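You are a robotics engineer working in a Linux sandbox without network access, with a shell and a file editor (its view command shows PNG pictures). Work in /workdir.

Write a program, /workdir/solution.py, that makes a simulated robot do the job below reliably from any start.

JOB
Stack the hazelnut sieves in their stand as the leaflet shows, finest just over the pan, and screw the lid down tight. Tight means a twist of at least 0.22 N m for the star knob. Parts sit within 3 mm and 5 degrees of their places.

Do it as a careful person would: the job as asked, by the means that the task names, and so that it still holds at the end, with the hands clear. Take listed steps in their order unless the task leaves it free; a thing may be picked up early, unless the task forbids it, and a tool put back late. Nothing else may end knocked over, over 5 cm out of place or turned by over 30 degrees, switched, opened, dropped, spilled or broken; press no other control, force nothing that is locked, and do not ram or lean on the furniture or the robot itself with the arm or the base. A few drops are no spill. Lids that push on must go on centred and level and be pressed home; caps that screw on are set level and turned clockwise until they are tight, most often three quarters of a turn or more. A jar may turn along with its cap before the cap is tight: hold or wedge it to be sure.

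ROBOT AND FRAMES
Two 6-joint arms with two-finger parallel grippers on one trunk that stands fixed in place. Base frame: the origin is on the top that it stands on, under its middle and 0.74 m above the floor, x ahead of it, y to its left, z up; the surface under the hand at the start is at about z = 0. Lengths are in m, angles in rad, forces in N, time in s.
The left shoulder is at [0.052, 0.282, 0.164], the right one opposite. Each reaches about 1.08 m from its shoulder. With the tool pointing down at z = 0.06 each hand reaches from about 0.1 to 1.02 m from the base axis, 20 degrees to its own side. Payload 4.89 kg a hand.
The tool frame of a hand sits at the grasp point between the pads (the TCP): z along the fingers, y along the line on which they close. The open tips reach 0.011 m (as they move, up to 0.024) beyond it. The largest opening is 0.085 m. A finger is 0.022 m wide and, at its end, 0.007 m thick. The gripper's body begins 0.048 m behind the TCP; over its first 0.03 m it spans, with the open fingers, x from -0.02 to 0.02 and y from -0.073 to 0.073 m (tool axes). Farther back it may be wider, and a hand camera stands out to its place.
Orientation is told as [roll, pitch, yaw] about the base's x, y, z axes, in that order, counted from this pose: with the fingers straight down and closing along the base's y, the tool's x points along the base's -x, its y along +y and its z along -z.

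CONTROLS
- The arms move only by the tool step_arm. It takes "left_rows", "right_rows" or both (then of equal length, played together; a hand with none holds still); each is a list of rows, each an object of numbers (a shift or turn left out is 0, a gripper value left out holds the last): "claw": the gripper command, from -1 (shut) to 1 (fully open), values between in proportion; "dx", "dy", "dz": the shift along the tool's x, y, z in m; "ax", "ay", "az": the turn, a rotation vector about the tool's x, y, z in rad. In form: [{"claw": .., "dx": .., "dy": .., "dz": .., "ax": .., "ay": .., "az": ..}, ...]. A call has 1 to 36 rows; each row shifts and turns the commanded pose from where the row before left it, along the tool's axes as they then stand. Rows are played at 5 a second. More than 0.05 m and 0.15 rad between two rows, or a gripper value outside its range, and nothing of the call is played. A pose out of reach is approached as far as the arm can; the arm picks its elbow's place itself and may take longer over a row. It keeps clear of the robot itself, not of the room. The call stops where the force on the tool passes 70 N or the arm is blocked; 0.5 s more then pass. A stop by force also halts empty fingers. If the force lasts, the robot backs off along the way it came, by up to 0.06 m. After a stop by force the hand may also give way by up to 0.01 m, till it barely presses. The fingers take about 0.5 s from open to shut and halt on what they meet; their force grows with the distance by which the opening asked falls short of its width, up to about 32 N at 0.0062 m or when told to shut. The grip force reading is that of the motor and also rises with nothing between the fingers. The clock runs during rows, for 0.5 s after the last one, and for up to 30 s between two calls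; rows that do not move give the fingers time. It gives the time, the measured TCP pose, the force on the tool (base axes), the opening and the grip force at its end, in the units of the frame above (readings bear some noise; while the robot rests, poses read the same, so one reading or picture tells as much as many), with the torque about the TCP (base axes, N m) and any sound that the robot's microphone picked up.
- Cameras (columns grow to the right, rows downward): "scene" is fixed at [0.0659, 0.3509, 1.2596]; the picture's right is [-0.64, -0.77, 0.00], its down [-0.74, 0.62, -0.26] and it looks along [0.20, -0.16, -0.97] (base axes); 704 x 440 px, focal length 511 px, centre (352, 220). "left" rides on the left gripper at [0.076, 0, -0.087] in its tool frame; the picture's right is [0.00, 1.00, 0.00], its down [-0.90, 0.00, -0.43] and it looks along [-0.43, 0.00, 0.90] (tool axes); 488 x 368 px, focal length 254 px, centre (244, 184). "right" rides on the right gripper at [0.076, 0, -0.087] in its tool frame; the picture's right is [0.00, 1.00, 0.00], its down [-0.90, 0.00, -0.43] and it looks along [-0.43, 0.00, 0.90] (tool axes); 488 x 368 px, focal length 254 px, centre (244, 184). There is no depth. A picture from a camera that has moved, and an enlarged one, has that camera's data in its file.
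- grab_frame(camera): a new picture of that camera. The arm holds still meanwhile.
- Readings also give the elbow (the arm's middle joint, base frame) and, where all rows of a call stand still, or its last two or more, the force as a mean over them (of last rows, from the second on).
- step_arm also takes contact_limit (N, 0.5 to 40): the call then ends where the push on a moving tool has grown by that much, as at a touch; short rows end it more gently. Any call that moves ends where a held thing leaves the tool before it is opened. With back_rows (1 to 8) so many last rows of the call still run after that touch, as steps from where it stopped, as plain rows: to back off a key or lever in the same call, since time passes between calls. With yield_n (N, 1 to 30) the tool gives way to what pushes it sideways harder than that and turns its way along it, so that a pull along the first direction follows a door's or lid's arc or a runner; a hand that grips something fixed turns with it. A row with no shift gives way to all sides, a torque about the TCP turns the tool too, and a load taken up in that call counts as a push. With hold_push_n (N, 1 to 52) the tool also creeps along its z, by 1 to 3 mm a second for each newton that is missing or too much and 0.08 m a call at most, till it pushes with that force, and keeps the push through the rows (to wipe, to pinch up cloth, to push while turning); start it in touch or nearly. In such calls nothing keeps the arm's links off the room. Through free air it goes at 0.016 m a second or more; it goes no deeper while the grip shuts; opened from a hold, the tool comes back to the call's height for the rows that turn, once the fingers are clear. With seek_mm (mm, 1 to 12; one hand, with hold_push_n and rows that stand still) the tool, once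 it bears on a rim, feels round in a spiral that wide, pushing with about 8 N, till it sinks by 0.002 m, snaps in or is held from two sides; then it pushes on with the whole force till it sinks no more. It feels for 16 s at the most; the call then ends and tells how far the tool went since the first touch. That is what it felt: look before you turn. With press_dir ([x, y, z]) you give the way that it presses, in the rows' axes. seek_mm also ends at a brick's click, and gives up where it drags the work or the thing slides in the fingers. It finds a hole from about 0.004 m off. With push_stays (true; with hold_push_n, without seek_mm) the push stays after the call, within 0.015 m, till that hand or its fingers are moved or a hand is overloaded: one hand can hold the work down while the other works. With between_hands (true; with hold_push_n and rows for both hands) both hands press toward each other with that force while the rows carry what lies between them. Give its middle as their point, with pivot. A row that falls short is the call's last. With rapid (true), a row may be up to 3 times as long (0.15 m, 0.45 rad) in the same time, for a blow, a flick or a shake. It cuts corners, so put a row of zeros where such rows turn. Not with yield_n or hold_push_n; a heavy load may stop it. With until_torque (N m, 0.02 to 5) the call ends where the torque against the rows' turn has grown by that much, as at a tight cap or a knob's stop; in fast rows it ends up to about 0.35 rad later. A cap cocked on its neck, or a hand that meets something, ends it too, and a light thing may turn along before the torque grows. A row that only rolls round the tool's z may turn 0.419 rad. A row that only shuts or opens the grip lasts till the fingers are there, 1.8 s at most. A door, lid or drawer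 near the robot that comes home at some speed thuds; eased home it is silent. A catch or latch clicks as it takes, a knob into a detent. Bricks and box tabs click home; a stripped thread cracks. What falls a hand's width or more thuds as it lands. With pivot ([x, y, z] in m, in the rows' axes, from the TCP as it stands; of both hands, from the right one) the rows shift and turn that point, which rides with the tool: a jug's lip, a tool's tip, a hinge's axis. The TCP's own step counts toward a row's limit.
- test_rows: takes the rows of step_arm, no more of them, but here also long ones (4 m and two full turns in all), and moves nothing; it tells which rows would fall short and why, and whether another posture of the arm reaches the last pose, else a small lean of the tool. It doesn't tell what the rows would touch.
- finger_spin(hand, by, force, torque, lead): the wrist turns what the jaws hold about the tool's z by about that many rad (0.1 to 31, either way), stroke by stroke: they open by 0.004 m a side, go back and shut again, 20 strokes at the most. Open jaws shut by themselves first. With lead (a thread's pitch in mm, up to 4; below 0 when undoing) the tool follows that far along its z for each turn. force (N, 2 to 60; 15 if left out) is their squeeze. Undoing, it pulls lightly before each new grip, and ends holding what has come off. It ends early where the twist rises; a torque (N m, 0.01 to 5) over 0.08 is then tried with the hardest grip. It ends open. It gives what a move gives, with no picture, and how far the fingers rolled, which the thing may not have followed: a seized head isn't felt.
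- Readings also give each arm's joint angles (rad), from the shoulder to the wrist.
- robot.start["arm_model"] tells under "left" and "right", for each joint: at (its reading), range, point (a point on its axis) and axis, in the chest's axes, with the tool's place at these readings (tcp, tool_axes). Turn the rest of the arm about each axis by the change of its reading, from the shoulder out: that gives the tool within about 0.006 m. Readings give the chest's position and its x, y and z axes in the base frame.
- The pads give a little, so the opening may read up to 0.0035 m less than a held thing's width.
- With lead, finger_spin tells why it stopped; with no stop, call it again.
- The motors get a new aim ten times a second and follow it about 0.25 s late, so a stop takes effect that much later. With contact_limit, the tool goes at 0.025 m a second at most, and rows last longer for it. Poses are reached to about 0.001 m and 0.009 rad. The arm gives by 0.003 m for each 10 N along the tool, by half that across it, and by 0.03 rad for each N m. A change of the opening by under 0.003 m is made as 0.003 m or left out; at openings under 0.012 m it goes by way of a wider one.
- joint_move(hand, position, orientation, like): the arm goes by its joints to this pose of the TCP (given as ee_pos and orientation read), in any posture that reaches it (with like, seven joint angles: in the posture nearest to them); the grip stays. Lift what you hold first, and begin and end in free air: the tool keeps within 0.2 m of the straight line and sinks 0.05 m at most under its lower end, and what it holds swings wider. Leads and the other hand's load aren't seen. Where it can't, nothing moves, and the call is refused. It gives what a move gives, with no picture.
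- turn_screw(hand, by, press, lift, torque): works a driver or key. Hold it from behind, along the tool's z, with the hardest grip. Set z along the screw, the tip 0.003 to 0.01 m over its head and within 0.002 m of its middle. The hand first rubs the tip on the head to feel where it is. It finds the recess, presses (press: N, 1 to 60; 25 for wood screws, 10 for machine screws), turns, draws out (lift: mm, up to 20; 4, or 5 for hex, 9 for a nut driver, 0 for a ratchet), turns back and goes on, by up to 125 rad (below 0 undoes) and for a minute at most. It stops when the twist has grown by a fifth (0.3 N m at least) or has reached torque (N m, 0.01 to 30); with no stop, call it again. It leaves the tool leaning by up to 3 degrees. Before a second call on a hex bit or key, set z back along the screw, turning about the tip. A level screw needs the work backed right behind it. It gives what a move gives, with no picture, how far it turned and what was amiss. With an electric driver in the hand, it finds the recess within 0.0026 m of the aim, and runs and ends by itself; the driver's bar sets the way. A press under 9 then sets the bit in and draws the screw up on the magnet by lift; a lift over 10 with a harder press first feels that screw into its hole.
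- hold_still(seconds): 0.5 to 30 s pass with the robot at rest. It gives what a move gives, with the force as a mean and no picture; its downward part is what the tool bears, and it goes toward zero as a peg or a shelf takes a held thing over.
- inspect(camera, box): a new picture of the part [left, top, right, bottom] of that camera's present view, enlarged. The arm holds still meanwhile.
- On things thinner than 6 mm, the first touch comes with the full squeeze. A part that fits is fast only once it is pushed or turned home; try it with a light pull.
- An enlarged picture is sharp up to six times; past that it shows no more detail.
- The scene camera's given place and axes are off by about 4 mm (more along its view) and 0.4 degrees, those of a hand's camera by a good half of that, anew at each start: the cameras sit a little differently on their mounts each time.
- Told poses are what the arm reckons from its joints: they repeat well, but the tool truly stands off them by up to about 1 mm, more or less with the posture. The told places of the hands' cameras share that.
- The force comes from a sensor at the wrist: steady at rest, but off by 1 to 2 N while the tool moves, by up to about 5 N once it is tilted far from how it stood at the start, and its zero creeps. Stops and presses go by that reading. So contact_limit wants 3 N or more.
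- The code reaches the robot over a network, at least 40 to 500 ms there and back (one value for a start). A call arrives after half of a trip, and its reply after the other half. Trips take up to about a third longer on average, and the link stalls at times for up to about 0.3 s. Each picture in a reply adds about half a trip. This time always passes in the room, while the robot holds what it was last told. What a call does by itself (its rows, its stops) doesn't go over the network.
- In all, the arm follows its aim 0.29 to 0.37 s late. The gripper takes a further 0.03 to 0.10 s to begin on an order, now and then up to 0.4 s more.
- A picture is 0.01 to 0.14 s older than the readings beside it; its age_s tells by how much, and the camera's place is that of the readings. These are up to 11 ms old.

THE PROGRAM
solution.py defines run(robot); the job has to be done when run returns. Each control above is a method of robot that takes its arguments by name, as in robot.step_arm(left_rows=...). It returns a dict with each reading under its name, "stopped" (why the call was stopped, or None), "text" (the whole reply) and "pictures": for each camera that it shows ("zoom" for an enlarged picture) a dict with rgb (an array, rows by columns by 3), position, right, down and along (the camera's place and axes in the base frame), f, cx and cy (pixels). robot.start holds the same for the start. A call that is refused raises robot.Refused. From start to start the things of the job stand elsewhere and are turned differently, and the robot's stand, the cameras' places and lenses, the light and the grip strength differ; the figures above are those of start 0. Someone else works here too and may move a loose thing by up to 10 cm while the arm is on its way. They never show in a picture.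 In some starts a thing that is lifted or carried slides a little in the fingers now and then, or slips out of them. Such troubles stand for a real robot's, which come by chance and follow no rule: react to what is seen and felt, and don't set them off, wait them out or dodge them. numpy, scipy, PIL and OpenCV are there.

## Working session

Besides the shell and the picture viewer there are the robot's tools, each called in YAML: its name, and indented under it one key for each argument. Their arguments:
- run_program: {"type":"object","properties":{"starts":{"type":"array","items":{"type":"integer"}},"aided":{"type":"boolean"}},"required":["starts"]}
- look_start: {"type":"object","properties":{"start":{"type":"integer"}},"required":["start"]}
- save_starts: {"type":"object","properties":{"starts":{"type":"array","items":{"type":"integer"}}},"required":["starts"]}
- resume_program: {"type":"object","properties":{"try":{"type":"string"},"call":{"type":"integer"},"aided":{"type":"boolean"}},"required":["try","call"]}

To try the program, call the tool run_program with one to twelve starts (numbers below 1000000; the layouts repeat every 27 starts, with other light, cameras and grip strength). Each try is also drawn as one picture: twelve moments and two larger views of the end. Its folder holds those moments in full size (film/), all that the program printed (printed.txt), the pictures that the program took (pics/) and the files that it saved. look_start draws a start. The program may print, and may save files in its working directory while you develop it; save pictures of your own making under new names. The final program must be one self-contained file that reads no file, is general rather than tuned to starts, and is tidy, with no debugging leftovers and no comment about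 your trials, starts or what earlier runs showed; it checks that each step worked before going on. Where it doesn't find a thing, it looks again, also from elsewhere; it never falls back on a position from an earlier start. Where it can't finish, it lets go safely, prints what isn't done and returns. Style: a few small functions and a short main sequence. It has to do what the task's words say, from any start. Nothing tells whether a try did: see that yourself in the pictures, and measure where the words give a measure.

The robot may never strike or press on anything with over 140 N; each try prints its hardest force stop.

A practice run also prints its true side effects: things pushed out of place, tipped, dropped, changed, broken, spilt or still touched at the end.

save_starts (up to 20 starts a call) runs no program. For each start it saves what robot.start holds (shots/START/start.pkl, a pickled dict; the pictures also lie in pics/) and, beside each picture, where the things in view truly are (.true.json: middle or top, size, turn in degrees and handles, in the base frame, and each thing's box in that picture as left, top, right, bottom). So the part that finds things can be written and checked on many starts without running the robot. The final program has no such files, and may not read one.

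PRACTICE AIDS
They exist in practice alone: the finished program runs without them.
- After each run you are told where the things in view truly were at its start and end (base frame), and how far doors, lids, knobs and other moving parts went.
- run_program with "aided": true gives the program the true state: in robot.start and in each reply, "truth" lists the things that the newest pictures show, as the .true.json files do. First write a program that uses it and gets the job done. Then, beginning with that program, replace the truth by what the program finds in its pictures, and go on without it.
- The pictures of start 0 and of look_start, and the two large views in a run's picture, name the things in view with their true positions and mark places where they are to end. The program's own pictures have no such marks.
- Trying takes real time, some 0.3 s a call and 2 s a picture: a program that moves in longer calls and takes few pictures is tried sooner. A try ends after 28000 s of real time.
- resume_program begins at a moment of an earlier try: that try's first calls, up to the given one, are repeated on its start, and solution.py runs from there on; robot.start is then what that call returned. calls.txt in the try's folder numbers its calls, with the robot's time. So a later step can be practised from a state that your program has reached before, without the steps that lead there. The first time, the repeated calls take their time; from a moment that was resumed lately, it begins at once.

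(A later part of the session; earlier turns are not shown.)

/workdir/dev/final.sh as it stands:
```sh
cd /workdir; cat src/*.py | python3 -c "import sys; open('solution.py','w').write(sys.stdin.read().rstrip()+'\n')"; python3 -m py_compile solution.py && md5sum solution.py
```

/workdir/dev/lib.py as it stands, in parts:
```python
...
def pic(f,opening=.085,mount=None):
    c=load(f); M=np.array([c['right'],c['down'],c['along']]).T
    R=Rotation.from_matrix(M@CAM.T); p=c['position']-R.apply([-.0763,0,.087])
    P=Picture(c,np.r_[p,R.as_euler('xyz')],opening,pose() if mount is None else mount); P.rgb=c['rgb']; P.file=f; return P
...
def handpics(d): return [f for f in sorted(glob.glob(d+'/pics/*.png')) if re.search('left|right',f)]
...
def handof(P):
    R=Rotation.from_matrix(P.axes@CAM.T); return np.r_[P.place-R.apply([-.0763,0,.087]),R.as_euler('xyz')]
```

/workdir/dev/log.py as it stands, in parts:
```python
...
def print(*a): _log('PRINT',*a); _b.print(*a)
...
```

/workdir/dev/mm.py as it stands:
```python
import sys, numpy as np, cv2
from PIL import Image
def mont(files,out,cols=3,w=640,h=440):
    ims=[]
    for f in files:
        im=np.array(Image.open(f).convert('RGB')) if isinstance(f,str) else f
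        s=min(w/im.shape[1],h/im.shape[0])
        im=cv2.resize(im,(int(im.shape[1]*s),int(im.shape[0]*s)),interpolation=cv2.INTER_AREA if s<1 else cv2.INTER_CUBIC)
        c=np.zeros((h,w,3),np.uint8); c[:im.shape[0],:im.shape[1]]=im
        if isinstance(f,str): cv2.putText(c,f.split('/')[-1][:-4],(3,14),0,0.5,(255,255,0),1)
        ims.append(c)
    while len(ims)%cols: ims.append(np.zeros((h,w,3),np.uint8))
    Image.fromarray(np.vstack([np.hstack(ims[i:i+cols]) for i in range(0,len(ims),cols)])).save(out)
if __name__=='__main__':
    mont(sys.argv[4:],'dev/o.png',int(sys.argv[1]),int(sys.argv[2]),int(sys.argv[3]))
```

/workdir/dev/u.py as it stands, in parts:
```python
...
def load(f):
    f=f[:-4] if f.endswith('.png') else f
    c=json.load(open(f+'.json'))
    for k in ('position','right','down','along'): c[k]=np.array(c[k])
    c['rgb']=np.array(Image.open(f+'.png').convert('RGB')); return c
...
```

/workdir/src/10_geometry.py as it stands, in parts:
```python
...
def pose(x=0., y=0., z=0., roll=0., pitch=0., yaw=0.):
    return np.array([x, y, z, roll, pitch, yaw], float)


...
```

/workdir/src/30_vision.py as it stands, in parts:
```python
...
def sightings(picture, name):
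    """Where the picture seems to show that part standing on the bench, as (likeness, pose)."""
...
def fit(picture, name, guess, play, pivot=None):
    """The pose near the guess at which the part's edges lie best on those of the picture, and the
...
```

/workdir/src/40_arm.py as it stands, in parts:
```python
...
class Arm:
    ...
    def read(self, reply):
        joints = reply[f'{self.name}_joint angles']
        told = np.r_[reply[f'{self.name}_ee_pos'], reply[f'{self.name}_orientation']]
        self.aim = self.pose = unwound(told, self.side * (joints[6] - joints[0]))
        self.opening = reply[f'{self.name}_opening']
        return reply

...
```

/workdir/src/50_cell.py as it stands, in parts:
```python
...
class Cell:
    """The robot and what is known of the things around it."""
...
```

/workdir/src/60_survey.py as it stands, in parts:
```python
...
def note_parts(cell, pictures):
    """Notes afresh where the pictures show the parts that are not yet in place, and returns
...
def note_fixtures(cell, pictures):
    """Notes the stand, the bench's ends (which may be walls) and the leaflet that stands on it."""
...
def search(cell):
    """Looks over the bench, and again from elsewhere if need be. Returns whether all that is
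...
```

```bash
cd /workdir && sed -n 1,26p runs/055_start2023/log.txt | cut -c1-200; python3 - <<'E'
import sys,glob,re,json,numpy as np,cv2
sys.path.insert(0,'dev')
from mm import mont
from PIL import Image
ims=[]
for f in sorted(glob.glob('runs/055_start2023/pics/*right.png')):
    p=json.load(open(f[:-4]+'.json'))['position']
    if p[0]<.2 and p[2]<.3 and '000_' not in f: ims.append(f)
ims=ims[:4]
# descents that ended in a touch: last look before, first survey picture of that arm after
for d in ('052_start2013','053_start2020','053_start2025'):
    fs=[f for f in sorted(glob.glob(f'runs/{d}/pics/*.png')) if 'scene' not in f][14:]
    z=[json.load(open(f[:-4]+'.json'))['position'][2] for f in fs]
    i=next(i for i in range(len(fs)) if z[i]>.55); hand=fs[i-1].split('_')[-1]
    j=next(j for j in range(i,len(fs)) if z[j]<.3)
    print(d,[(f.split('/')[-1],np.round(json.load(open(f[:-4]+'.json'))['position'],2).tolist()) for f in (fs[i-1],fs[j])])
    exec(open('dev/lib.py').read())
    name={'052_start2013':'pan','053_start2020':'lid','053_start2025':'red'}[d]
    for f in (fs[i-1],fs[j]):
        P=pic(f,.03); s=sightings(P,name)
        print('   ',name,[(round(float(l),2),a[:2].round(3).tolist()) for l,a in s[:1]], max((fit(P,name,pose(*(handof(P)[:2]+o),yaw=y),pose(.05,.05,yaw=.8 if name=='lid' else 0)) for o in ([0,0],[.05,0],[-.05,0],[0,.05],[0,-.05]) for y in ((0,1.57) if name=='lid' else (0,))),key=lambda r:r[1]))
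    ims+=[fs[i-1]]
ims.append(np.array(Image.open('runs/052_start2013/film.png').convert('RGB'))[600:,:640])
mont(ims,'dev/o.png',4,440,332)
E
```

```text
 518.4 parts False {'knob': [[-0.024, -0.07, 0.0]]}
 537.0 parts True {'knob': [[-0.028, -0.07, 0.0]]}
 549.9 approach right [-0.0287 -0.0725  0.0285  0.     -0.2     1.309 ]
 549.9   fit#10 identify<identify knob q 0.48 [-0.0286 -0.0656  0.      0.      0.     -0.02  ] d [ -0.6   4.4   0.    0.    0.  -20. ] op 0.0554
 549.9   fit#10 identify<identify knob q 0.49 [-0.0286 -0.0655  0.      0.      0.     -0.019 ] d [ -0.6   4.5   0.    0.    0.  -19. ] op 0.0554
 549.9   fit#10 identify<identify knob q 0.72 [-0.0281 -0.0657  0.02    3.1416  0.      0.0317] d [-0.1  4.3  0.   0.   0.  31.7] op 0.0554
 549.9 identified knob [-0.0281 -0.0657  0.02    3.1416  0.      0.0317] tilt 3.14 11.4 s
 549.9    unreachable right 2 [-0.0316 -0.0722  0.028   0.     -0.6     1.0789]
 549.9    unreachable right 2 [-0.0316 -0.0722  0.028   0.      0.6     4.2205]
 572.1 approach right [-0.0305 -0.0702  0.0285 -0.     -0.4     1.0789]
 576.1     right {'contact_limit': 8} -> [-0.0304 -0.0704  0.028  -0.002  -0.4     1.079 ] op 0.0554 F [ 0.1 -0.5  0. ]   
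 576.1   fit#11 take<fetch knob q 0.73 [-0.0284 -0.0659  0.02    3.1416  0.      0.0317] d [-0.3 -0.1  0.   0.   0.   0. ] op 0.0554
 578.8   fit#12 check_hold<take knob q 0.62 [-0.0274 -0.0655  0.0195 -3.1414 -0.0001  0.032 ] d [    0.6     0.3    -0.5 -6283.     -0.1     0.2] op 0.0339
 580.9   fit#13 check_hold<fetch knob q 0.74 [-0.0396 -0.0892  0.0838  3.1392  0.0014  0.0314] d [ 1.2  1.2 -0.1 -0.7  0.4 -0.4] op 0.0339
 590.1 approach right [ 0.4069 -0.3099  0.028  -0.      1.     -0.    ]
 595.5     right {'contact_limit': 4} -> [ 0.4069 -0.3093  0.0395 -0.002   1.004  -0.002 ] op 0.0339 F [ 1.2 -0.2  0.9]   
 599.9     right {'contact_limit': 3} -> [ 0.4065 -0.3094  0.0265 -0.002   1.004  -0.002 ] op 0.0339 F [ 0.7 -0.3  1.4] stopped in row 17 (right hand): the force on the tool change  
 606.7 approach right [ 0.3901 -0.31    0.028   0.      0.     -0.4279]
 606.7   fit#14 identify<identify knob q 0.32 [ 0.3892 -0.3003  0.      0.      0.     -1.1376] d [ -0.9   9.7   0.    0.    0.  337.6] op 0.0550
 606.7   fit#14 identify<identify knob q 0.32 [ 0.3895 -0.3003  0.      0.      0.     -1.2488] d [ -0.7   9.7   0.    0.    0.  226.3] op 0.0550
 606.7   fit#14 identify<identify knob q 0.35 [ 0.3947 -0.3018  0.02    3.1416  0.     -0.1135] d [   4.5    8.2    0.     0.     0.  -113.5] op 0.0550
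 606.7 identified knob [ 0.4024 -0.3026  0.015   1.5708  0.017   4.6949] tilt 1.57 11.7 s
 621.7 approach right [ 0.3874 -0.3023  0.028   0.      0.     -0.0175]
 625.5     right {'contact_limit': 8} -> [ 0.3874 -0.3024  0.0281 -0.002  -0.002  -0.014 ] op 0.0550 F [ 0.2 -0.4  0.3]   
 625.5   fit#15 take<fetch knob q 0.70 [ 0.4025 -0.302   0.015   1.5708  0.017   4.6949] d [ 0.1  0.6  0.   0.  -0.   0. ] op 0.0550
 627.7   fit#16 check_hold<take knob q 0.79 [ 0.4031 -0.3026  0.015   1.5706  0.0286  4.6949] d [ 0.7 -0.   0.  -0.2 11.7 -0. ] op 0.0312
052_start2013 [('062_right.png', [0.42, -0.34, 0.19]), ('093_right.png', [0.36, -0.3, 0.19])]
    pan [(0.98, [0.496, -0.394])] (array([ 0.4973, -0.3951,  0.    ,  0.    ,  0.    ,  0.    ]), np.float64(0.8042374429223744))
    pan [(0.98, [0.44, -0.358])] (array([ 0.4394, -0.3604,  0.    ,  0.    ,  0.    ,  0.    ]), np.float64(0.8235513288289311))
053_start2020 [('199_left.png', [0.44, 0.29, 0.2]), ('227_left.png', [0.59, 0.34, 0.2])]
    lid [(0.87, [0.52, 0.358])] (array([ 0.5175,  0.3481,  0.    ,  0.    ,  0.    , -0.0532]), np.float64(0.828125))
    lid [(0.89, [0.52, 0.374])] (array([ 0.5184,  0.3638,  0.    ,  0.    ,  0.    , -0.0463]), np.float64(0.8711819389110226))
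053_start2025 [('088_right.png', [0.5, -0.08, 0.19]), ('118_right.png', [0.61, -0.12, 0.19])]
    red [(0.83, [0.632, -0.034])] (array([ 0.6207, -0.035 ,  0.    ,  0.    ,  0.    ,  0.    ]), np.float64(0.25136324584012765))
    red [(0.8, [0.672, -0.05])] (array([ 0.6746, -0.0478,  0.    ,  0.    ,  0.    ,  0.    ]), np.float64(0.9085475194261805))
```

View /workdir/dev/o.png

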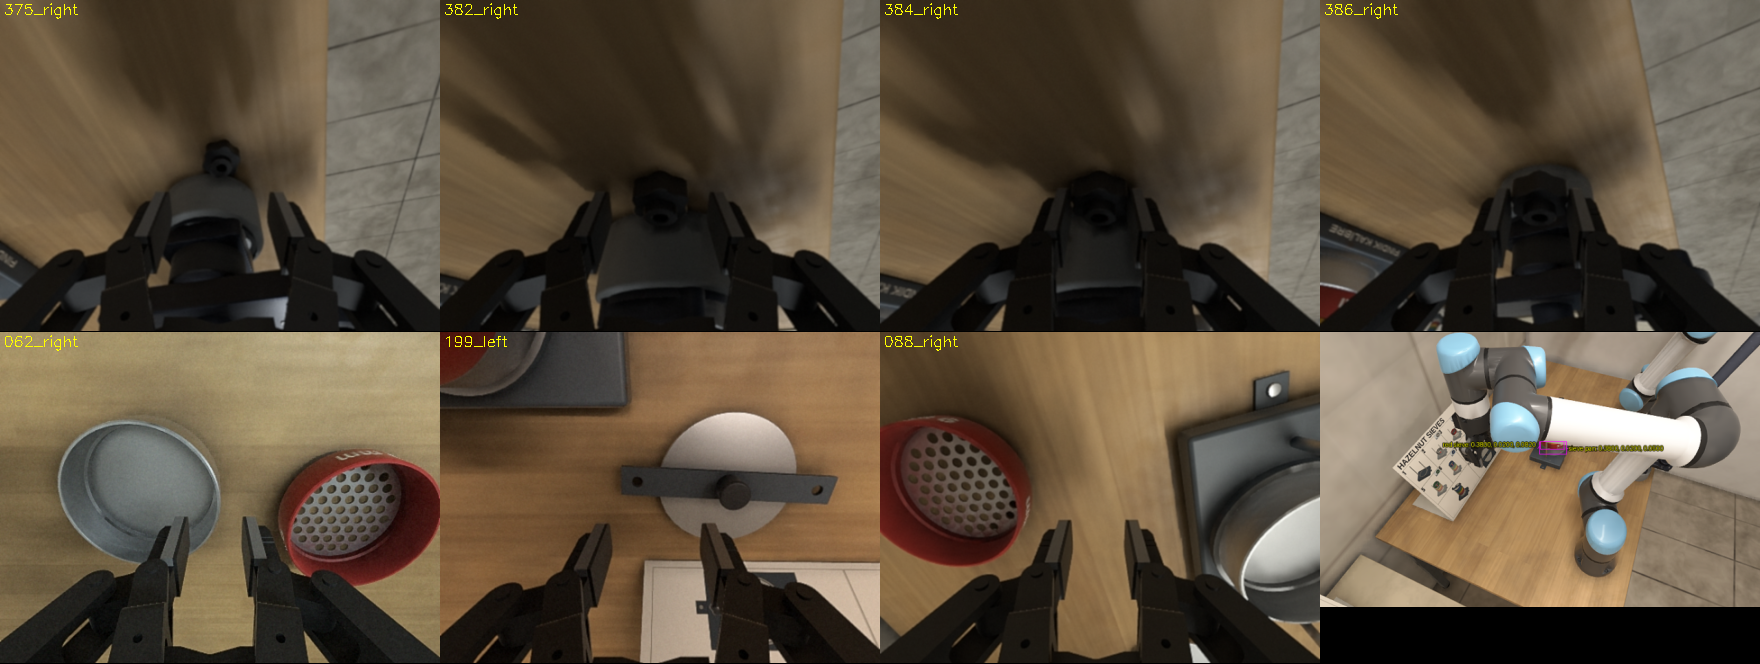

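```bash
cd /workdir && sh dev/final.sh && awk 'length>110{print FNR": "length}' solution.py; diff good_051.py solution.py | grep -c '^[<>]'; grep -n -i -E "open\(|pickle|truth|debug|trial|sleep|todo|log\.txt" solution.py; cp solution.py good_056.py
```

```text
2721e78eac0421078687607215e848bb  solution.py
38
```

run_program:
  starts: [3000,3001,3002,3003,3004,3005,3006,3007,3019,3022]

```text
start 3000: the program ran to its end; ended at 844 s after 303 calls; force stops 0; side effects: none; picture: runs/056_start3000/film.png
truly, at the start (base frame, m): sieve pan middle [0.417, -0.563, 0.02], turned -7.0 degrees; red sieve middle [0.651, -0.251, 0.02], turned 111.0 degrees; yellow sieve middle [0.242, 0.288, 0.02], turned -94.0 degrees; green sieve middle [0.351, -0.361, 0.02], turned -69.0 degrees; blue sieve middle [0.166, -0.07, 0.02], turned 12.0 degrees; sieve lid middle [0.489, 0.149, 0.019], turned -83.0 degrees; star knob middle [0.21, -0.432, 0.01], turned 55.0 degrees; star knob middle [0.166, -0.53, 0.01], turned -38.0 degrees; leaflet middle [0.695, 0.199, 0.133], turned -94.0 degrees
truly, at the end (base frame, m): sieve pan middle [0.38, -0.13, 0.05], turned 101.0 degrees; red sieve middle [0.38, -0.131, 0.082], turned 171.0 degrees; yellow sieve middle [0.379, -0.13, 0.114], turned 164.0 degrees; green sieve middle [0.379, -0.131, 0.146], turned -140.0 degrees; blue sieve middle [0.379, -0.131, 0.178], turned 11.0 degrees; sieve lid middle [0.379, -0.13, 0.209], turned -90.0 degrees; star knob middle [0.38, -0.052, 0.216], turned 48.0 degrees; star knob middle [0.38, -0.208, 0.216], turned -24.0 degrees; leaflet middle [0.695, 0.199, 0.133], turned -94.0 degrees
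The sieves are stacked and the lid is tight.

start 3001: the program ran to its end; ended at 1487 s after 1127 calls; force stops 1, the hardest at 111 N; side effects: none; picture: runs/056_start3001/film.png
truly, at the start (base frame, m): sieve pan middle [0.524, -0.065, 0.02], turned -103.0 degrees; red sieve middle [0.271, -0.292, 0.02], turned 70.0 degrees; yellow sieve middle [0.406, 0.683, 0.02], turned -153.0 degrees; green sieve middle [0.235, -0.048, 0.02], turned -81.0 degrees; blue sieve middle [0.573, 0.119, 0.02], turned 53.0 degrees; sieve lid middle [0.392, 0.41, 0.019], turned 162.0 degrees; star knob middle [0.266, 0.186, 0.01], turned 15.0 degrees; star knob middle [0.441, -0.207, 0.01], turned -50.0 degrees; leaflet middle [0.659, 0.494, 0.133], turned -86.0 degrees
truly, at the end (base frame, m): sieve pan middle [0.38, 0.17, 0.05], turned -42.0 degrees; red sieve middle [0.381, 0.17, 0.082], turned 83.0 degrees; yellow sieve middle [0.381, 0.17, 0.114], turned 91.0 degrees; green sieve middle [0.381, 0.17, 0.146], turned 10.0 degrees; blue sieve middle [0.381, 0.17, 0.178], turned 24.0 degrees; sieve lid middle [0.381, 0.17, 0.209], turned 90.0 degrees; star knob middle [0.266, 0.186, 0.01], turned 15.0 degrees; star knob middle [0.38, 0.248, 0.223], turned -1.0 degrees; leaflet middle [0.659, 0.494, 0.133], turned -86.0 degrees
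Trouble at step 2: no hand has room to get there.
Trouble at step 4: it is not where it was.
Trouble at step 7: the left arm did not arrive: stopped in row 6 (left hand): the force on the tool changed by as much as was asked; the commanded pose now lies on the row's line, as far along as the tool got.
Trouble at step 8: it is not where it was.
Trouble at step 8: the left arm did not arrive: stopped in row 16 (left hand): the force on the tool passed its limit at 111 N (the readings are from after the stop); the commanded pose is now the measured one.
Trouble at step 8: no hand has room to get there.
Trouble at step 8: it is not where it was.
Trouble at step 8: it is not where it was.
Trouble at step 8: no hand has room to get there.
Trouble at step 8: it is not where it was.
Trouble at step 8: it is not where it was.
Not done: step 8 fails again and again. Not in the stand: knob. The lid is not known to be tight.

start 3002: the program ran to its end; ended at 836 s after 317 calls; force stops 0; side effects: none; picture: runs/056_start3002/film.png
truly, at the start (base frame, m): sieve pan middle [0.378, -0.38, 0.02], turned -10.0 degrees; red sieve middle [0.601, 0.048, 0.02], turned 161.0 degrees; yellow sieve middle [0.369, 0.521, 0.02], turned -143.0 degrees; green sieve middle [0.233, -0.06, 0.02], turned 123.0 degrees; blue sieve middle [0.174, 0.167, 0.02], turned -80.0 degrees; sieve lid middle [0.483, 0.315, 0.019], turned -72.0 degrees; star knob middle [0.371, -0.102, 0.01], turned 49.0 degrees; star knob middle [0.42, -0.255, 0.01], turned 78.0 degrees; leaflet middle [0.7, 0.496, 0.133], turned -93.0 degrees
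truly, at the end (base frame, m): sieve pan middle [0.381, 0.12, 0.05], turned 64.0 degrees; red sieve middle [0.38, 0.12, 0.082], turned -139.0 degrees; yellow sieve middle [0.38, 0.12, 0.114], turned 113.0 degrees; green sieve middle [0.38, 0.12, 0.146], turned 63.0 degrees; blue sieve middle [0.38, 0.12, 0.178], turned -79.0 degrees; sieve lid middle [0.38, 0.12, 0.209], turned -90.0 degrees; star knob middle [0.38, 0.198, 0.216], turned 62.0 degrees; star knob middle [0.38, 0.042, 0.216], turned 93.0 degrees; leaflet middle [0.7, 0.496, 0.133], turned -93.0 degrees
Trouble at step 7: the right arm did not arrive: it fell short.
The sieves are stacked and the lid is tight.

start 3003: the program ran to its end; ended at 863 s after 364 calls; force stops 0; side effects: none; picture: runs/056_start3003/film.png
truly, at the start (base frame, m): sieve pan middle [0.421, -0.326, 0.02], turned 4.0 degrees; red sieve middle [0.601, -0.195, 0.02], turned -99.0 degrees; yellow sieve middle [0.446, 0.473, 0.02], turned 147.0 degrees; green sieve middle [0.251, -0.114, 0.02], turned 29.0 degrees; blue sieve middle [0.188, 0.074, 0.02], turned -118.0 degrees; sieve lid middle [0.428, 0.207, 0.019], turned -175.0 degrees; star knob middle [0.171, -0.369, 0.01], turned -125.0 degrees; star knob middle [0.259, -0.286, 0.01], turned -11.0 degrees; leaflet middle [0.703, 0.271, 0.133], turned -88.0 degrees
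truly, at the end (base frame, m): sieve pan middle [0.38, 0.02, 0.05], turned 79.0 degrees; red sieve middle [0.379, 0.02, 0.082], turned -43.0 degrees; yellow sieve middle [0.379, 0.02, 0.114], turned 154.0 degrees; green sieve middle [0.379, 0.021, 0.146], turned 90.0 degrees; blue sieve middle [0.379, 0.021, 0.178], turned -124.0 degrees; sieve lid middle [0.379, 0.021, 0.209], turned -90.0 degrees; star knob middle [0.38, -0.058, 0.216], turned -172.0 degrees; star knob middle [0.38, 0.098, 0.216], turned -49.0 degrees
Trouble at step 3: it is not where it was.
Trouble at step 3: it has slipped out of the fingers.
The sieves are stacked and the lid is tight.

start 3004: the program ran to its end; ended at 953 s after 339 calls; force stops 0; side effects: none; picture: runs/056_start3004/film.png
truly, at the start (base frame, m): sieve pan middle [0.445, -0.354, 0.02], turned -173.0 degrees; red sieve middle [0.598, -0.039, 0.02], turned -135.0 degrees; yellow sieve middle [0.334, 0.367, 0.02], turned 180.0 degrees; green sieve middle [0.187, -0.233, 0.02], turned 85.0 degrees; blue sieve middle [0.185, 0.0, 0.02], turned -138.0 degrees; sieve lid middle [0.466, 0.181, 0.019], turned -110.0 degrees; star knob middle [0.419, -0.201, 0.01], turned 8.0 degrees; star knob middle [0.326, -0.23, 0.01], turned 98.0 degrees
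truly, at the end (base frame, m): sieve pan middle [0.38, -0.031, 0.05], turned -110.0 degrees; red sieve middle [0.38, -0.031, 0.082], turned -46.0 degrees; yellow sieve middle [0.379, -0.03, 0.114], turned 89.0 degrees; green sieve middle [0.379, -0.03, 0.146], turned 131.0 degrees; blue sieve middle [0.38, -0.031, 0.178], turned -139.0 degrees; sieve lid middle [0.38, -0.031, 0.209], turned -90.0 degrees; star knob middle [0.38, -0.108, 0.216], turned -49.0 degrees; star knob middle [0.38, 0.048, 0.216], turned 127.0 degrees; leaflet middle [0.699, 0.309, 0.133], turned -86.0 degrees
Trouble at step 2: it is not where it was.
The sieves are stacked and the lid is tight.

start 3005: the program ran to its end; ended at 837 s after 326 calls; force stops 0; side effects: none; picture: runs/056_start3005/film.png
truly, at the start (base frame, m): sieve pan middle [0.569, -0.348, 0.02], turned 8.0 degrees; red sieve middle [0.566, -0.096, 0.02], turned 106.0 degrees; yellow sieve middle [0.314, 0.412, 0.02], turned -18.0 degrees; green sieve middle [0.145, -0.067, 0.02], turned 11.0 degrees; blue sieve middle [0.17, 0.161, 0.02], turned -164.0 degrees; sieve lid middle [0.512, 0.181, 0.019], turned -93.0 degrees; star knob middle [0.475, -0.234, 0.01], turned 145.0 degrees; star knob middle [0.384, -0.449, 0.01], turned -66.0 degrees; leaflet middle [0.709, 0.265, 0.133], turned -90.0 degrees
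truly, at the end (base frame, m): sieve pan middle [0.379, -0.03, 0.05], turned 71.0 degrees; red sieve middle [0.379, -0.03, 0.082], turned 169.0 degrees; yellow sieve middle [0.38, -0.031, 0.114], turned -153.0 degrees; green sieve middle [0.379, -0.03, 0.146], turned 56.0 degrees; blue sieve middle [0.379, -0.03, 0.178], turned 121.0 degrees; sieve lid middle [0.379, -0.03, 0.209], turned -90.0 degrees; star knob middle [0.38, -0.108, 0.216], turned 130.0 degrees; star knob middle [0.38, 0.048, 0.216], turned -56.0 degrees
Trouble at step 4: it has slipped out of the fingers.
The sieves are stacked and the lid is tight.

start 3006: the program ran to its end; ended at 792 s after 297 calls; force stops 0; side effects: none; picture: runs/056_start3006/film.png
truly, at the start (base frame, m): sieve pan middle [0.478, -0.265, 0.02], turned -153.0 degrees; red sieve middle [0.574, -0.018, 0.02], turned -48.0 degrees; yellow sieve middle [0.272, 0.35, 0.02], turned 44.0 degrees; blue sieve middle [0.202, 0.133, 0.02], turned 116.0 degrees; sieve lid middle [0.465, 0.247, 0.019], turned -79.0 degrees; star knob middle [0.334, -0.257, 0.01], turned -15.0 degrees; star knob middle [0.226, -0.379, 0.01], turned 74.0 degrees; leaflet middle [0.687, 0.333, 0.133], turned -91.0 degrees
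truly, at the end (base frame, m): sieve pan middle [0.38, 0.02, 0.05], turned -94.0 degrees; red sieve middle [0.379, 0.02, 0.082], turned 26.0 degrees; yellow sieve middle [0.379, 0.02, 0.114], turned -46.0 degrees; green sieve middle [0.379, 0.019, 0.146], turned 102.0 degrees; blue sieve middle [0.38, 0.02, 0.178], turned 114.0 degrees; sieve lid middle [0.379, 0.02, 0.209], turned -90.0 degrees; star knob middle [0.38, -0.058, 0.216], turned 9.0 degrees; star knob middle [0.38, 0.098, 0.216], turned 65.0 degrees; leaflet middle [0.687, 0.333, 0.133], turned -91.0 degrees
The sieves are stacked and the lid is tight.

start 3007: the program ran to its end; ended at 759 s after 293 calls; force stops 0; side effects: none; picture: runs/056_start3007/film.png
truly, at the start (base frame, m): sieve pan middle [0.433, -0.421, 0.02], turned -100.0 degrees; red sieve middle [0.421, -0.205, 0.02], turned -159.0 degrees; yellow sieve middle [0.423, 0.325, 0.02], turned -177.0 degrees; green sieve middle [0.143, -0.045, 0.02], turned 37.0 degrees; blue sieve middle [0.155, 0.19, 0.02], turned 129.0 degrees; sieve lid middle [0.574, 0.003, 0.019], turned -159.0 degrees; star knob middle [0.273, -0.204, 0.01], turned -38.0 degrees; star knob middle [0.286, -0.327, 0.01], turned 40.0 degrees
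truly, at the end (base frame, m): sieve pan middle [0.33, 0.07, 0.05], turned -8.0 degrees; red sieve middle [0.33, 0.071, 0.082], turned -98.0 degrees; yellow sieve middle [0.33, 0.071, 0.114], turned 64.0 degrees; green sieve middle [0.331, 0.071, 0.146], turned 9.0 degrees; blue sieve middle [0.33, 0.07, 0.178], turned 83.0 degrees; sieve lid middle [0.33, 0.07, 0.209], turned -90.0 degrees; star knob middle [0.33, 0.148, 0.216], turned -44.0 degrees; star knob middle [0.33, -0.008, 0.216], turned 26.0 degrees; leaflet middle [0.655, 0.387, 0.133], turned -90.0 degrees
The sieves are stacked and the lid is tight.

start 3019: the program ran to its end; ended at 973 s after 394 calls; force stops 0; side effects: none; picture: runs/056_start3019/film.png
truly, at the start (base frame, m): sieve pan middle [0.557, -0.259, 0.02], turned -100.0 degrees; red sieve middle [0.517, -0.017, 0.02], turned -177.0 degrees; yellow sieve middle [0.442, 0.614, 0.02], turned 34.0 degrees; green sieve middle [0.244, -0.066, 0.02], turned 46.0 degrees; blue sieve middle [0.257, 0.389, 0.02], turned -139.0 degrees; sieve lid middle [0.514, 0.292, 0.019], turned -93.0 degrees; star knob middle [0.253, 0.088, 0.01], turned 109.0 degrees; leaflet middle [0.707, 0.483, 0.133], turned -91.0 degrees
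truly, at the end (base frame, m): sieve pan middle [0.379, 0.17, 0.05], turned -40.0 degrees; red sieve middle [0.379, 0.17, 0.082], turned -178.0 degrees; yellow sieve middle [0.379, 0.171, 0.114], turned -30.0 degrees; green sieve middle [0.379, 0.17, 0.146], turned -13.0 degrees; blue sieve middle [0.379, 0.17, 0.178], turned 132.0 degrees; sieve lid middle [0.379, 0.17, 0.209], turned -90.0 degrees; star knob middle [0.38, 0.248, 0.216], turned -42.0 degrees; star knob middle [0.38, 0.092, 0.216], turned 25.0 degrees
Trouble at step 3: it has slipped out of the fingers.
Trouble at step 3: it has slipped out of the fingers.
Trouble at step 7: it has slipped out of the fingers.
The sieves are stacked and the lid is tight.

start 3022: the program ran to its end; ended at 824 s after 323 calls; force stops 0; side effects: none; picture: runs/056_start3022/film.png
truly, at the start (base frame, m): sieve pan middle [0.471, -0.291, 0.02], turned -158.0 degrees; red sieve middle [0.516, -0.098, 0.02], turned 176.0 degrees; yellow sieve middle [0.349, 0.424, 0.02], turned 18.0 degrees; green sieve middle [0.255, -0.253, 0.02], turned 72.0 degrees; blue sieve middle [0.139, 0.085, 0.02], turned 114.0 degrees; sieve lid middle [0.416, 0.209, 0.019], turned -103.0 degrees; star knob middle [0.205, -0.135, 0.01], turned 53.0 degrees; leaflet middle [0.648, 0.298, 0.133], turned -94.0 degrees
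truly, at the end (base frame, m): sieve pan middle [0.33, -0.03, 0.05], turned -112.0 degrees; red sieve middle [0.33, -0.03, 0.082], turned -119.0 degrees; yellow sieve middle [0.33, -0.031, 0.114], turned -72.0 degrees; green sieve middle [0.331, -0.031, 0.146], turned 147.0 degrees; blue sieve middle [0.331, -0.031, 0.178], turned 101.0 degrees; sieve lid middle [0.331, -0.031, 0.209], turned -90.0 degrees; star knob middle [0.33, 0.048, 0.216], turned 8.0 degrees; star knob middle [0.33, -0.108, 0.216], turned -159.0 degrees; leaflet middle [0.648, 0.298, 0.133], turned -94.0 degrees
Trouble at step 7: it is not where it was.
The sieves are stacked and the lid is tight.
```

```bash
cd /workdir && python3 - <<'E'
import sys,glob,re,json,numpy as np,warnings; warnings.simplefilter('ignore')
exec(open('dev/lib.py').read())
d='runs/056_start3001'
out=[]; last=False
for f in handpics(d):
    n=int(re.search(r'(\d+)_',f.split('/')[-1]).group(1))
    if n<60: continue
    h=handof(pic(f))
    if h[2]>.45:
        if not last: out.append('[survey %d]'%n)
        last=True; continue
    last=False
    if n<260 or n>380: out.append('%d%s(%.2f,%.2f,%.2f l%.1f y%.1f)'%(n,f.split('_')[-1][0],*h[:3],h[4],h[5]))
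print(' '.join(out))
E
```

```text
61r(0.49,-0.01,0.11 l0.0 y0.5) 66r(0.50,-0.01,0.04 l-0.0 y0.5) 68r(0.50,-0.01,0.04 l-0.0 y0.5) 70r(0.50,-0.01,0.11 l-0.0 y0.5) 74r(0.32,0.17,0.30 l-0.0 y1.6) 77r(0.32,0.17,0.10 l0.0 y1.6) 83r(0.32,0.17,0.07 l-0.0 y1.6) 87r(0.32,0.17,0.13 l-0.0 y1.6) 94l(0.30,-0.24,0.10 l-0.0 y-0.5) 98l(0.30,-0.24,0.03 l-0.0 y-0.5) [survey 1005] 1012l(0.38,0.09,0.32 l-0.0 y0.0) 1015l(0.38,0.25,0.32 l-0.0 y-1.0) [survey 1018] 101l(0.30,-0.24,0.03 l-0.0 y-0.5) [survey 1021] 103l(0.30,-0.24,0.10 l-0.0 y-0.5) [survey 1040] 1070l(-0.12,0.13,0.06 l1.0 y2.4) [survey 1076] 1127l(0.38,0.09,0.32 l0.0 y0.0) 1130l(0.38,0.25,0.32 l-0.0 y-1.0) [survey 1133] 1184l(-0.08,0.13,0.10 l-0.2 y-0.8) [survey 118] 135l(0.31,0.52,0.11 l0.2 y1.3) 140l(0.30,0.51,0.04 l0.2 y1.3) 142l(0.30,0.51,0.04 l0.2 y1.3) 144l(0.31,0.52,0.10 l0.2 y1.3) 147l(0.44,0.17,0.30 l0.2 y1.6) 149l(0.44,0.17,0.14 l0.2 y1.6) 154l(0.44,0.17,0.11 l0.2 y1.6) 156l(0.44,0.17,0.13 l0.2 y1.6) 160l(0.44,0.17,0.10 l0.2 y1.6) 164l(0.44,0.17,0.17 l0.2 y1.6) 167l(0.45,0.63,0.11 l-0.0 y0.8) 172l(0.45,0.64,0.04 l-0.0 y0.8) 174l(0.45,0.64,0.04 l-0.0 y0.8) 176l(0.45,0.64,0.11 l-0.0 y0.8) 179l(0.33,0.15,0.30 l-0.0 y-1.3) 181l(0.32,0.15,0.16 l-0.0 y-1.3) 186l(0.33,0.15,0.13 l-0.0 y-1.3) 189l(0.33,0.15,0.20 l-0.0 y-1.3) 192l(0.28,-0.01,0.11 l-0.0 y-0.8) 197l(0.28,-0.01,0.04 l-0.0 y-0.8) [survey 203] 222l(0.21,0.03,0.11 l0.0 y-0.5) 227l(0.21,0.02,0.04 l0.0 y-0.5) 229l(0.21,0.02,0.04 l-0.0 y-0.5) 231l(0.21,0.03,0.11 l-0.0 y-0.5) 234l(0.33,0.20,0.30 l-0.0 y1.1) 236l(0.33,0.20,0.20 l-0.0 y1.0) 241l(0.33,0.20,0.16 l-0.0 y1.1) 244l(0.33,0.20,0.23 l-0.0 y1.1) 247l(0.59,0.17,0.11 l0.0 y-0.3) 251l(0.59,0.17,0.04 l-0.0 y-0.3) 254l(0.59,0.17,0.04 l-0.0 y-0.3) 256l(0.59,0.17,0.11 l-0.0 y-0.3) 259l(0.42,0.21,0.30 l-0.0 y-0.8) [survey 303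] [survey 386] 437l(0.38,0.09,0.32 l-0.0 y0.0) 441l(0.38,0.25,0.32 l-0.0 y0.0) [survey 444] 551l(0.38,0.09,0.32 l0.0 y-0.0) 554l(0.38,0.25,0.32 l-0.0 y0.0) [survey 557] 674l(0.38,0.09,0.32 l0.0 y0.0) 677l(0.38,0.25,0.32 l-0.0 y-0.0) [survey 680] 731l(-0.08,0.16,0.10 l-0.2 y-0.0) [survey 737] 788l(0.38,0.09,0.32 l0.0 y0.0) 791l(0.38,0.25,0.32 l-0.0 y0.0) [survey 794] 848l(0.00,-0.12,0.06 l1.0 y0.3) [survey 853] 904l(0.38,0.09,0.32 l-0.0 y-0.0) 907l(0.38,0.25,0.32 l-0.0 y0.0) [survey 910]
```

View /workdir/runs/056_start3001/film.png

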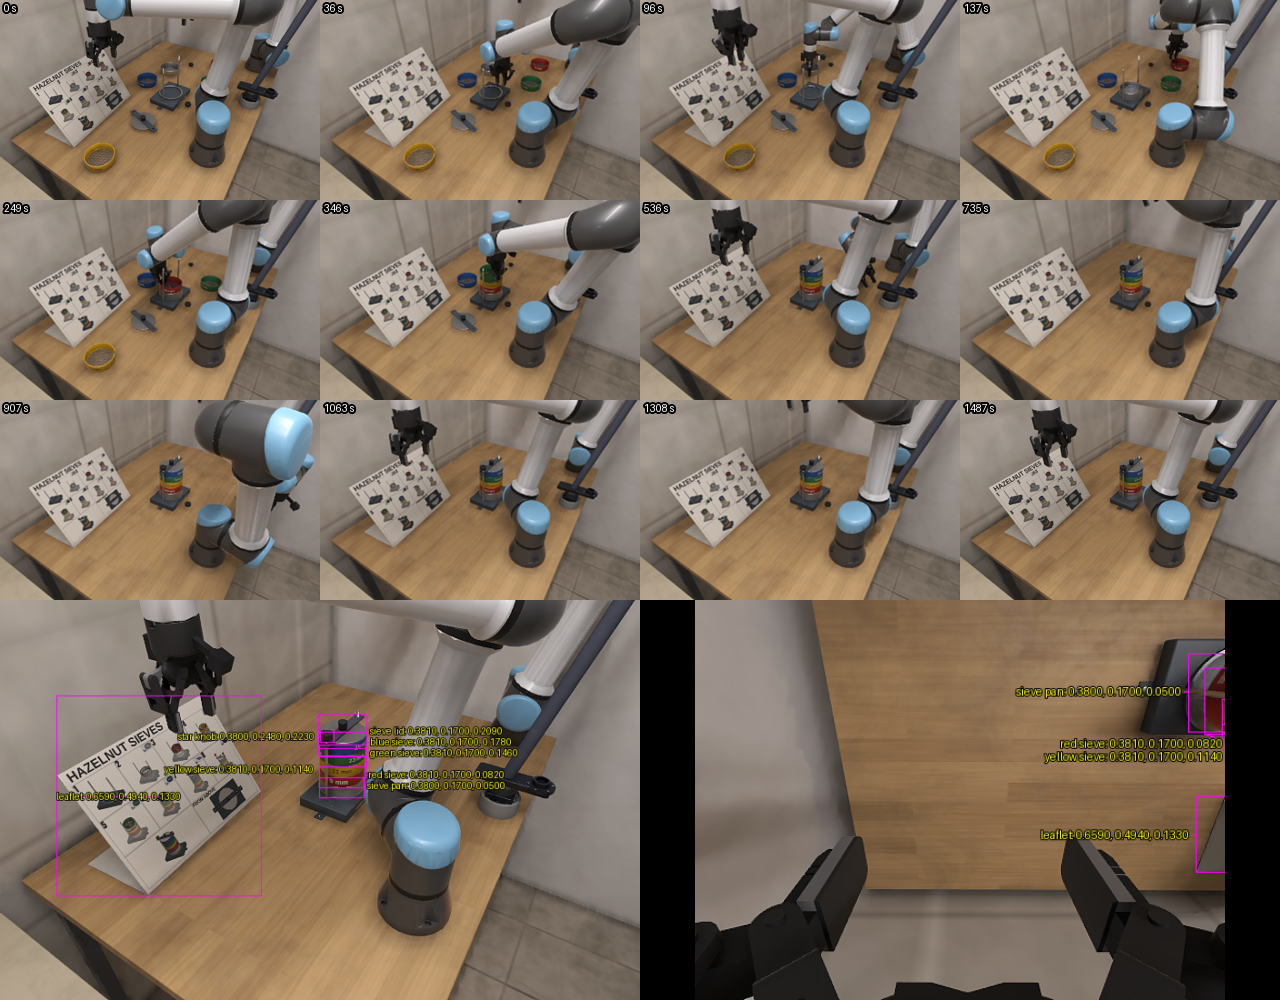

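```bash
cd /workdir && cat > dev/t65.py <<'E'
import pickle,warnings; warnings.simplefilter('ignore')
exec(open('dev/lib.py').read())
for f in sorted(glob.glob('src/[4-8]*.py')): exec(open(f).read())
D='runs/056_start3001'
num=lambda f:int(re.search(r'(\d+)_',f.split('/')[-1]).group(1))
FS=sorted(handpics(D),key=num)
def P(n): return pic([f for f in FS if num(f)==n][0])
class R: pass
robot=R(); robot.start=pickle.load(open('shots/1/start.pkl','rb')); cell=Cell(robot)
first=[pic(f) for f in FS[2:6]]; note_fixtures(cell,first); print('stand',cell.stand,'walls',np.array(cell.walls),'leaflet',len(cell.leaflet),cell.leaflet.min(0),cell.leaflet.max(0))
print(note_parts(cell,first),{n:[a[:2].round(3).tolist() for a in v] for n,v in cell.loose.items()})
if __name__=='__main__':
    for f in FS:
        if num(f) in range(258,445) or num(f) in range(100,135):
            h=handof(pic(f)); print('%d%s(%.2f,%.2f,%.2f l%.1f y%.1f)'%(num(f),f.split('_')[-1][0],*h[:3],h[4],h[5]),end=' ')
    mont([p.file for p in first],'dev/o.png',4,440,332)
E
python3 dev/t65.py
```

```text
stand [ 0.3795  0.1712  0.      0.      0.     -0.0005] walls [ 0.833 -0.483  0.827] leaflet 132 [0.592 0.298 0.02  0.07 ] [0.816 0.81  0.02  0.27 ]
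True {'red': [[0.272, -0.286]], 'yellow': [[0.408, 0.674]], 'green': [[0.236, -0.046]], 'blue': [[0.572, 0.118]], 'lid': [[0.392, 0.414]], 'pan': [[0.52, -0.062]], 'knob': [[0.264, 0.186], [0.436, -0.202]]}
101l(0.30,-0.24,0.03 l-0.0 y-0.5) 103l(0.30,-0.24,0.10 l-0.0 y-0.5) 115l(0.50,0.27,0.50 l0.4 y0.0) 118r(0.50,-0.27,0.50 l0.4 y0.0) 122l(0.40,0.06,0.50 l0.4 y-0.0) 127r(0.40,-0.06,0.50 l0.4 y0.0) 259l(0.42,0.21,0.30 l-0.0 y-0.8) 261l(0.42,0.21,0.23 l-0.0 y-0.8) 265l(0.42,0.21,0.19 l-0.0 y-0.8) 268l(0.42,0.21,0.26 l-0.0 y-0.8) 272l(0.39,0.41,0.11 l-0.0 y1.3) 276l(0.40,0.41,0.04 l-0.0 y1.3) 278l(0.40,0.41,0.04 l-0.0 y1.3) 280l(0.39,0.41,0.11 l-0.0 y1.3) 284l(0.38,0.17,0.27 l-0.0 y-0.0) 289l(0.38,0.17,0.24 l0.0 y-0.0) 292l(0.38,0.17,0.31 l0.0 y-0.0) 295l(0.27,0.19,0.10 l0.0 y0.0) 303l(0.50,0.27,0.50 l0.4 y-0.0) 307r(0.50,-0.27,0.50 l0.4 y0.0) 310l(0.40,0.06,0.50 l0.4 y0.0) 315r(0.40,-0.06,0.50 l0.4 y-0.0) 320l(0.56,0.30,0.50 l0.4 y-0.0) 323r(0.56,-0.30,0.50 l0.4 y-0.0) 326l(0.32,0.12,0.50 l0.4 y0.0) 331r(0.32,-0.12,0.50 l0.4 y0.0) 337l(0.38,0.28,0.50 l0.4 y0.0) 340r(0.38,-0.28,0.50 l0.4 y0.0) 343l(0.47,0.06,0.50 l0.4 y-0.0) 348r(0.47,-0.06,0.50 l0.4 y-0.0) 356r(0.44,-0.21,0.10 l-0.0 y0.0) 360r(0.44,-0.21,0.03 l-0.0 y0.2) 362r(0.44,-0.21,0.03 l-0.0 y0.2) 364r(0.44,-0.21,0.10 l-0.0 y0.2) 368r(0.38,0.25,0.28 l-0.0 y1.0) 373r(0.38,0.25,0.24 l-0.0 y1.0) 377r(0.38,0.25,0.31 l-0.0 y1.0) 380r(0.13,-0.03,0.08 l0.8 y-0.3) 386l(0.50,0.27,0.50 l0.4 y0.0) 389r(0.50,-0.27,0.50 l0.4 y-0.0) 392l(0.40,0.06,0.50 l0.4 y-0.0) 397r(0.40,-0.06,0.50 l0.4 y-0.0) 402l(0.56,0.30,0.50 l0.4 y-0.0) 405r(0.56,-0.30,0.50 l0.4 y-0.0) 408l(0.32,0.12,0.50 l0.4 y-0.0) 414r(0.32,-0.12,0.50 l0.4 y0.0) 419l(0.38,0.28,0.50 l0.4 y0.0) 422r(0.38,-0.28,0.50 l0.4 y0.0) 425l(0.47,0.06,0.50 l0.4 y-0.0) 430r(0.47,-0.06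,0.50 l0.4 y-0.0) 437l(0.38,0.09,0.32 l-0.0 y0.0) 441l(0.38,0.25,0.32 l-0.0 y0.0) 444l(0.50,0.27,0.50 l0.4 y-0.0) 
```

View /workdir/dev/o.png

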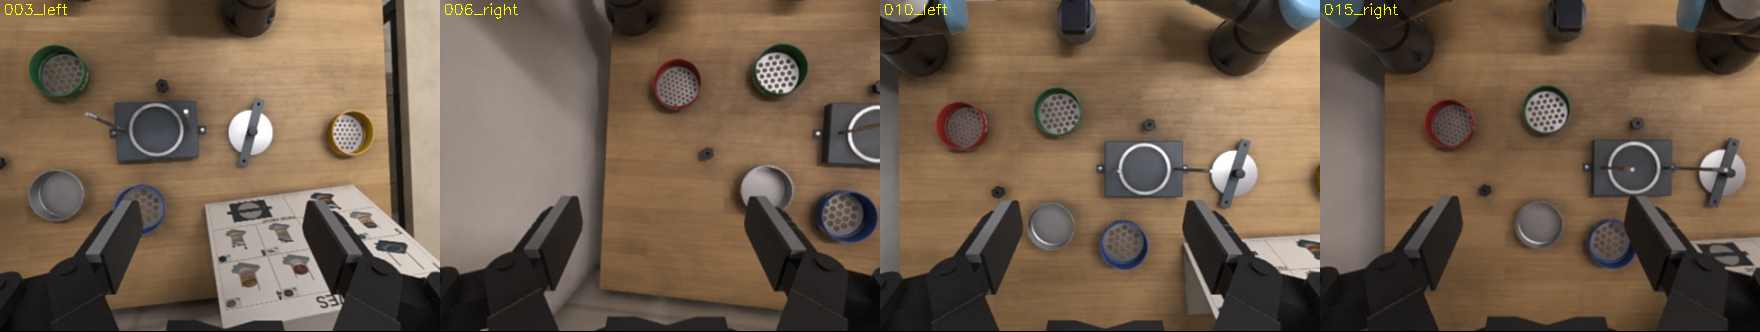

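```bash
cd /workdir && python3 - <<'E'
L=[l.split() for l in open('runs/056_start3001/calls.txt')]
g=[int(l[0]) for l in L if l[3]=='grab_frame']
import glob,re
ns=sorted(int(re.search(r'(\d+)_',f.split('/')[-1]).group(1)) for f in glob.glob('runs/056_start3001/pics/*.png') if '/000_' not in f)
m=dict(zip(ns,g)); print(len(ns),len(g),{n:m[n] for n in ns if n in(292,295,303,437,444) or 480<n<556})
def show(a,b): print(' '.join('%s:%s%s'%(l[0],l[1],l[3][0]) for l in L[a-1:b]))
show(m[295],m[303]); a=max(n for n in ns if n<500); show(m[a]-1,m[a]+22)
E
grep -h -E "approach|contact_limit': 8" runs/050_start1003/log.txt | tail -14 | cut -c1-150
```

```text
282 282 {292: 255, 295: 258, 303: 266, 437: 394, 444: 400, 483: 438, 488: 443, 500: 454, 503: 457, 506: 460, 511: 465, 516: 470, 519: 473, 522: 476, 527: 481, 532: 486, 535: 489, 539: 492, 544: 497, 551: 504, 554: 507}
258:417.9g 259:420.3t 260:421.5s 261:423.2s 262:424.2s 263:425.1s 264:426.8t 265:430.2s 266:430.3g
442:640.3s 443:640.4g 444:641.6t 445:644.3s 446:646.5t 447:649.1s 448:650.6t 449:654.8s 450:655.8s 451:656.7s 452:658.3t 453:661.7s 454:661.8g 455:662.8t 456:664.4s 457:664.5g 458:664.5t 459:666.4s 460:666.4g 461:666.5t 462:668.4s 463:668.4t 464:671.1s 465:671.2g
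 387.0 approach left [0.392 0.41  0.044 0.    0.    1.309]
 389.8 approach left [0.3914 0.4113 0.044  0.     0.     1.263 ]
 393.5     left {'contact_limit': 8} -> [0.3907 0.4113 0.043  0.002  0.002  1.265 ] op 0.0500 F [-1.4 -1.1  0.6]   
 403.4 approach left [ 0.3781  0.1714  0.2335 -0.0137  0.0032 -0.0044]
 422.6 approach left [ 0.264  0.186  0.028  0.     0.    -0.   ]
 427.2 approach left [0.2646 0.1871 0.028  0.     0.     0.2666]
 431.2     left {'contact_limit': 8} -> [ 0.264   0.1871  0.0278 -0.002   0.      0.263 ] op 0.0556 F [-0.9 -1.3  0.7]   
 442.2 approach left [ 0.3772  0.2492  0.2411 -0.0041 -0.0197 -0.7842]
 473.4 approach right [ 0.436 -0.202  0.028  0.     0.    -0.   ]
 477.8 approach right [ 0.44   -0.2074  0.028   0.      0.      0.1707]
 481.5     right {'contact_limit': 8} -> [ 0.4397 -0.2081  0.0281 -0.005   0.003   0.171 ] op 0.0551 F [-0.1  0.3 -1. ]   
 492.4 approach right [ 0.377   0.0905  0.2416 -0.003   0.0034  0.7803]
 943.7 approach left [ 0.3792  0.2469  0.2415  0.      0.     -1.0593]
 947.2 approach left [ 0.3773  0.0909  0.2415  0.      0.     -1.0593]
```

```bash
cd /workdir && cat > dev/main_peek.py <<'E'
def run(robot):
    s=robot.start
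    print(s['stopped'])
    for k in ('left_ee_pos','left_orientation','left_contact_force','left_ft_torque','left_opening','left_joint angles','left_elbow','right_ee_pos'): print(k,s.get(k))
    robot.grab_frame(camera='left'); robot.grab_frame(camera='right'); robot.grab_frame(camera='scene')
E
cp dev/main_peek.py solution.py
```

```text
(no output)
```

resume_program:
  try: "056_start3001"
  call: 261

```text
start 3001: the program ran to its end; ended at 423 s after 3 calls; force stops 0; side effects: sv green is still touched; picture: runs/057_start3001/film.png
truly, at the start (base frame, m): sieve pan middle [0.524, -0.065, 0.02], turned -103.0 degrees; red sieve middle [0.271, -0.292, 0.02], turned 70.0 degrees; yellow sieve middle [0.406, 0.683, 0.02], turned -153.0 degrees; green sieve middle [0.235, -0.048, 0.02], turned -81.0 degrees; blue sieve middle [0.573, 0.119, 0.02], turned 53.0 degrees; sieve lid middle [0.392, 0.41, 0.019], turned 162.0 degrees; star knob middle [0.266, 0.186, 0.01], turned 15.0 degrees; star knob middle [0.441, -0.207, 0.01], turned -50.0 degrees; leaflet middle [0.659, 0.494, 0.133], turned -86.0 degrees
truly, at the end (base frame, m): sieve pan middle [0.38, 0.17, 0.05], turned -42.0 degrees; red sieve middle [0.381, 0.17, 0.082], turned 83.0 degrees; yellow sieve middle [0.381, 0.17, 0.114], turned 91.0 degrees; green sieve middle [0.381, 0.17, 0.146], turned 10.0 degrees; blue sieve middle [0.381, 0.17, 0.178], turned 24.0 degrees; sieve lid middle [0.381, 0.17, 0.209], turned 90.0 degrees; star knob middle [0.266, 0.186, 0.01], turned 15.0 degrees; star knob middle [0.441, -0.207, 0.01], turned -50.0 degrees
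stopped in row 6 (left hand): the force on the tool changed by as much as was asked; the commanded pose now lies on the row's line, as far along as the tool got
left_ee_pos [0.2673, 0.1857, 0.0823]
left_orientation [-0.003, -0.005, 0.234]
left_contact_force [-0.3, 0.6, 1.3]
left_ft_torque [-0.08, -0.06, -0.01]
left_opening 0.0549
left_joint angles [0.403, -0.293, 0.0, 2.546, 2.26, 1.571, 0.637]
left_elbow [-0.0559, 0.462, 0.571]
right_ee_pos [0.4199, -0.2503, 0.4192]
```

resume_program:
  try: "056_start3001"
  call: 449

```text
start 3001: the program ran to its end; ended at 655 s after 3 calls; force stops 1, the hardest at 111 N; side effects: none; picture: runs/058_start3001/film.png
truly, at the start (base frame, m): sieve pan middle [0.524, -0.065, 0.02], turned -103.0 degrees; red sieve middle [0.271, -0.292, 0.02], turned 70.0 degrees; yellow sieve middle [0.406, 0.683, 0.02], turned -153.0 degrees; green sieve middle [0.235, -0.048, 0.02], turned -81.0 degrees; blue sieve middle [0.573, 0.119, 0.02], turned 53.0 degrees; sieve lid middle [0.392, 0.41, 0.019], turned 162.0 degrees; star knob middle [0.266, 0.186, 0.01], turned 15.0 degrees; star knob middle [0.441, -0.207, 0.01], turned -50.0 degrees; leaflet middle [0.659, 0.494, 0.133], turned -86.0 degrees
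truly, at the end (base frame, m): sieve pan middle [0.38, 0.17, 0.05], turned -42.0 degrees; red sieve middle [0.381, 0.17, 0.082], turned 83.0 degrees; yellow sieve middle [0.381, 0.17, 0.114], turned 91.0 degrees; green sieve middle [0.381, 0.17, 0.146], turned 10.0 degrees; blue sieve middle [0.381, 0.17, 0.178], turned 24.0 degrees; sieve lid middle [0.381, 0.17, 0.209], turned 90.0 degrees; star knob middle [0.266, 0.186, 0.01], turned 15.0 degrees; star knob middle [0.38, 0.248, 0.223], turned -1.0 degrees
stopped in row 16 (left hand): the force on the tool passed its limit at 111 N (the readings are from after the stop); the commanded pose is now the measured one
left_ee_pos [0.2659, 0.1871, 0.1135]
left_orientation [0.002, 0.009, -0.529]
left_contact_force [0.0, -0.2, 0.9]
left_ft_torque [0.02, 0.0, 0.02]
left_opening 0.0549
left_joint angles [0.405, -0.363, 0.0, 2.484, 2.112, 1.574, -0.124]
left_elbow [-0.0809, 0.473, 0.561]
right_ee_pos [0.4196, -0.2494, 0.4203]
```

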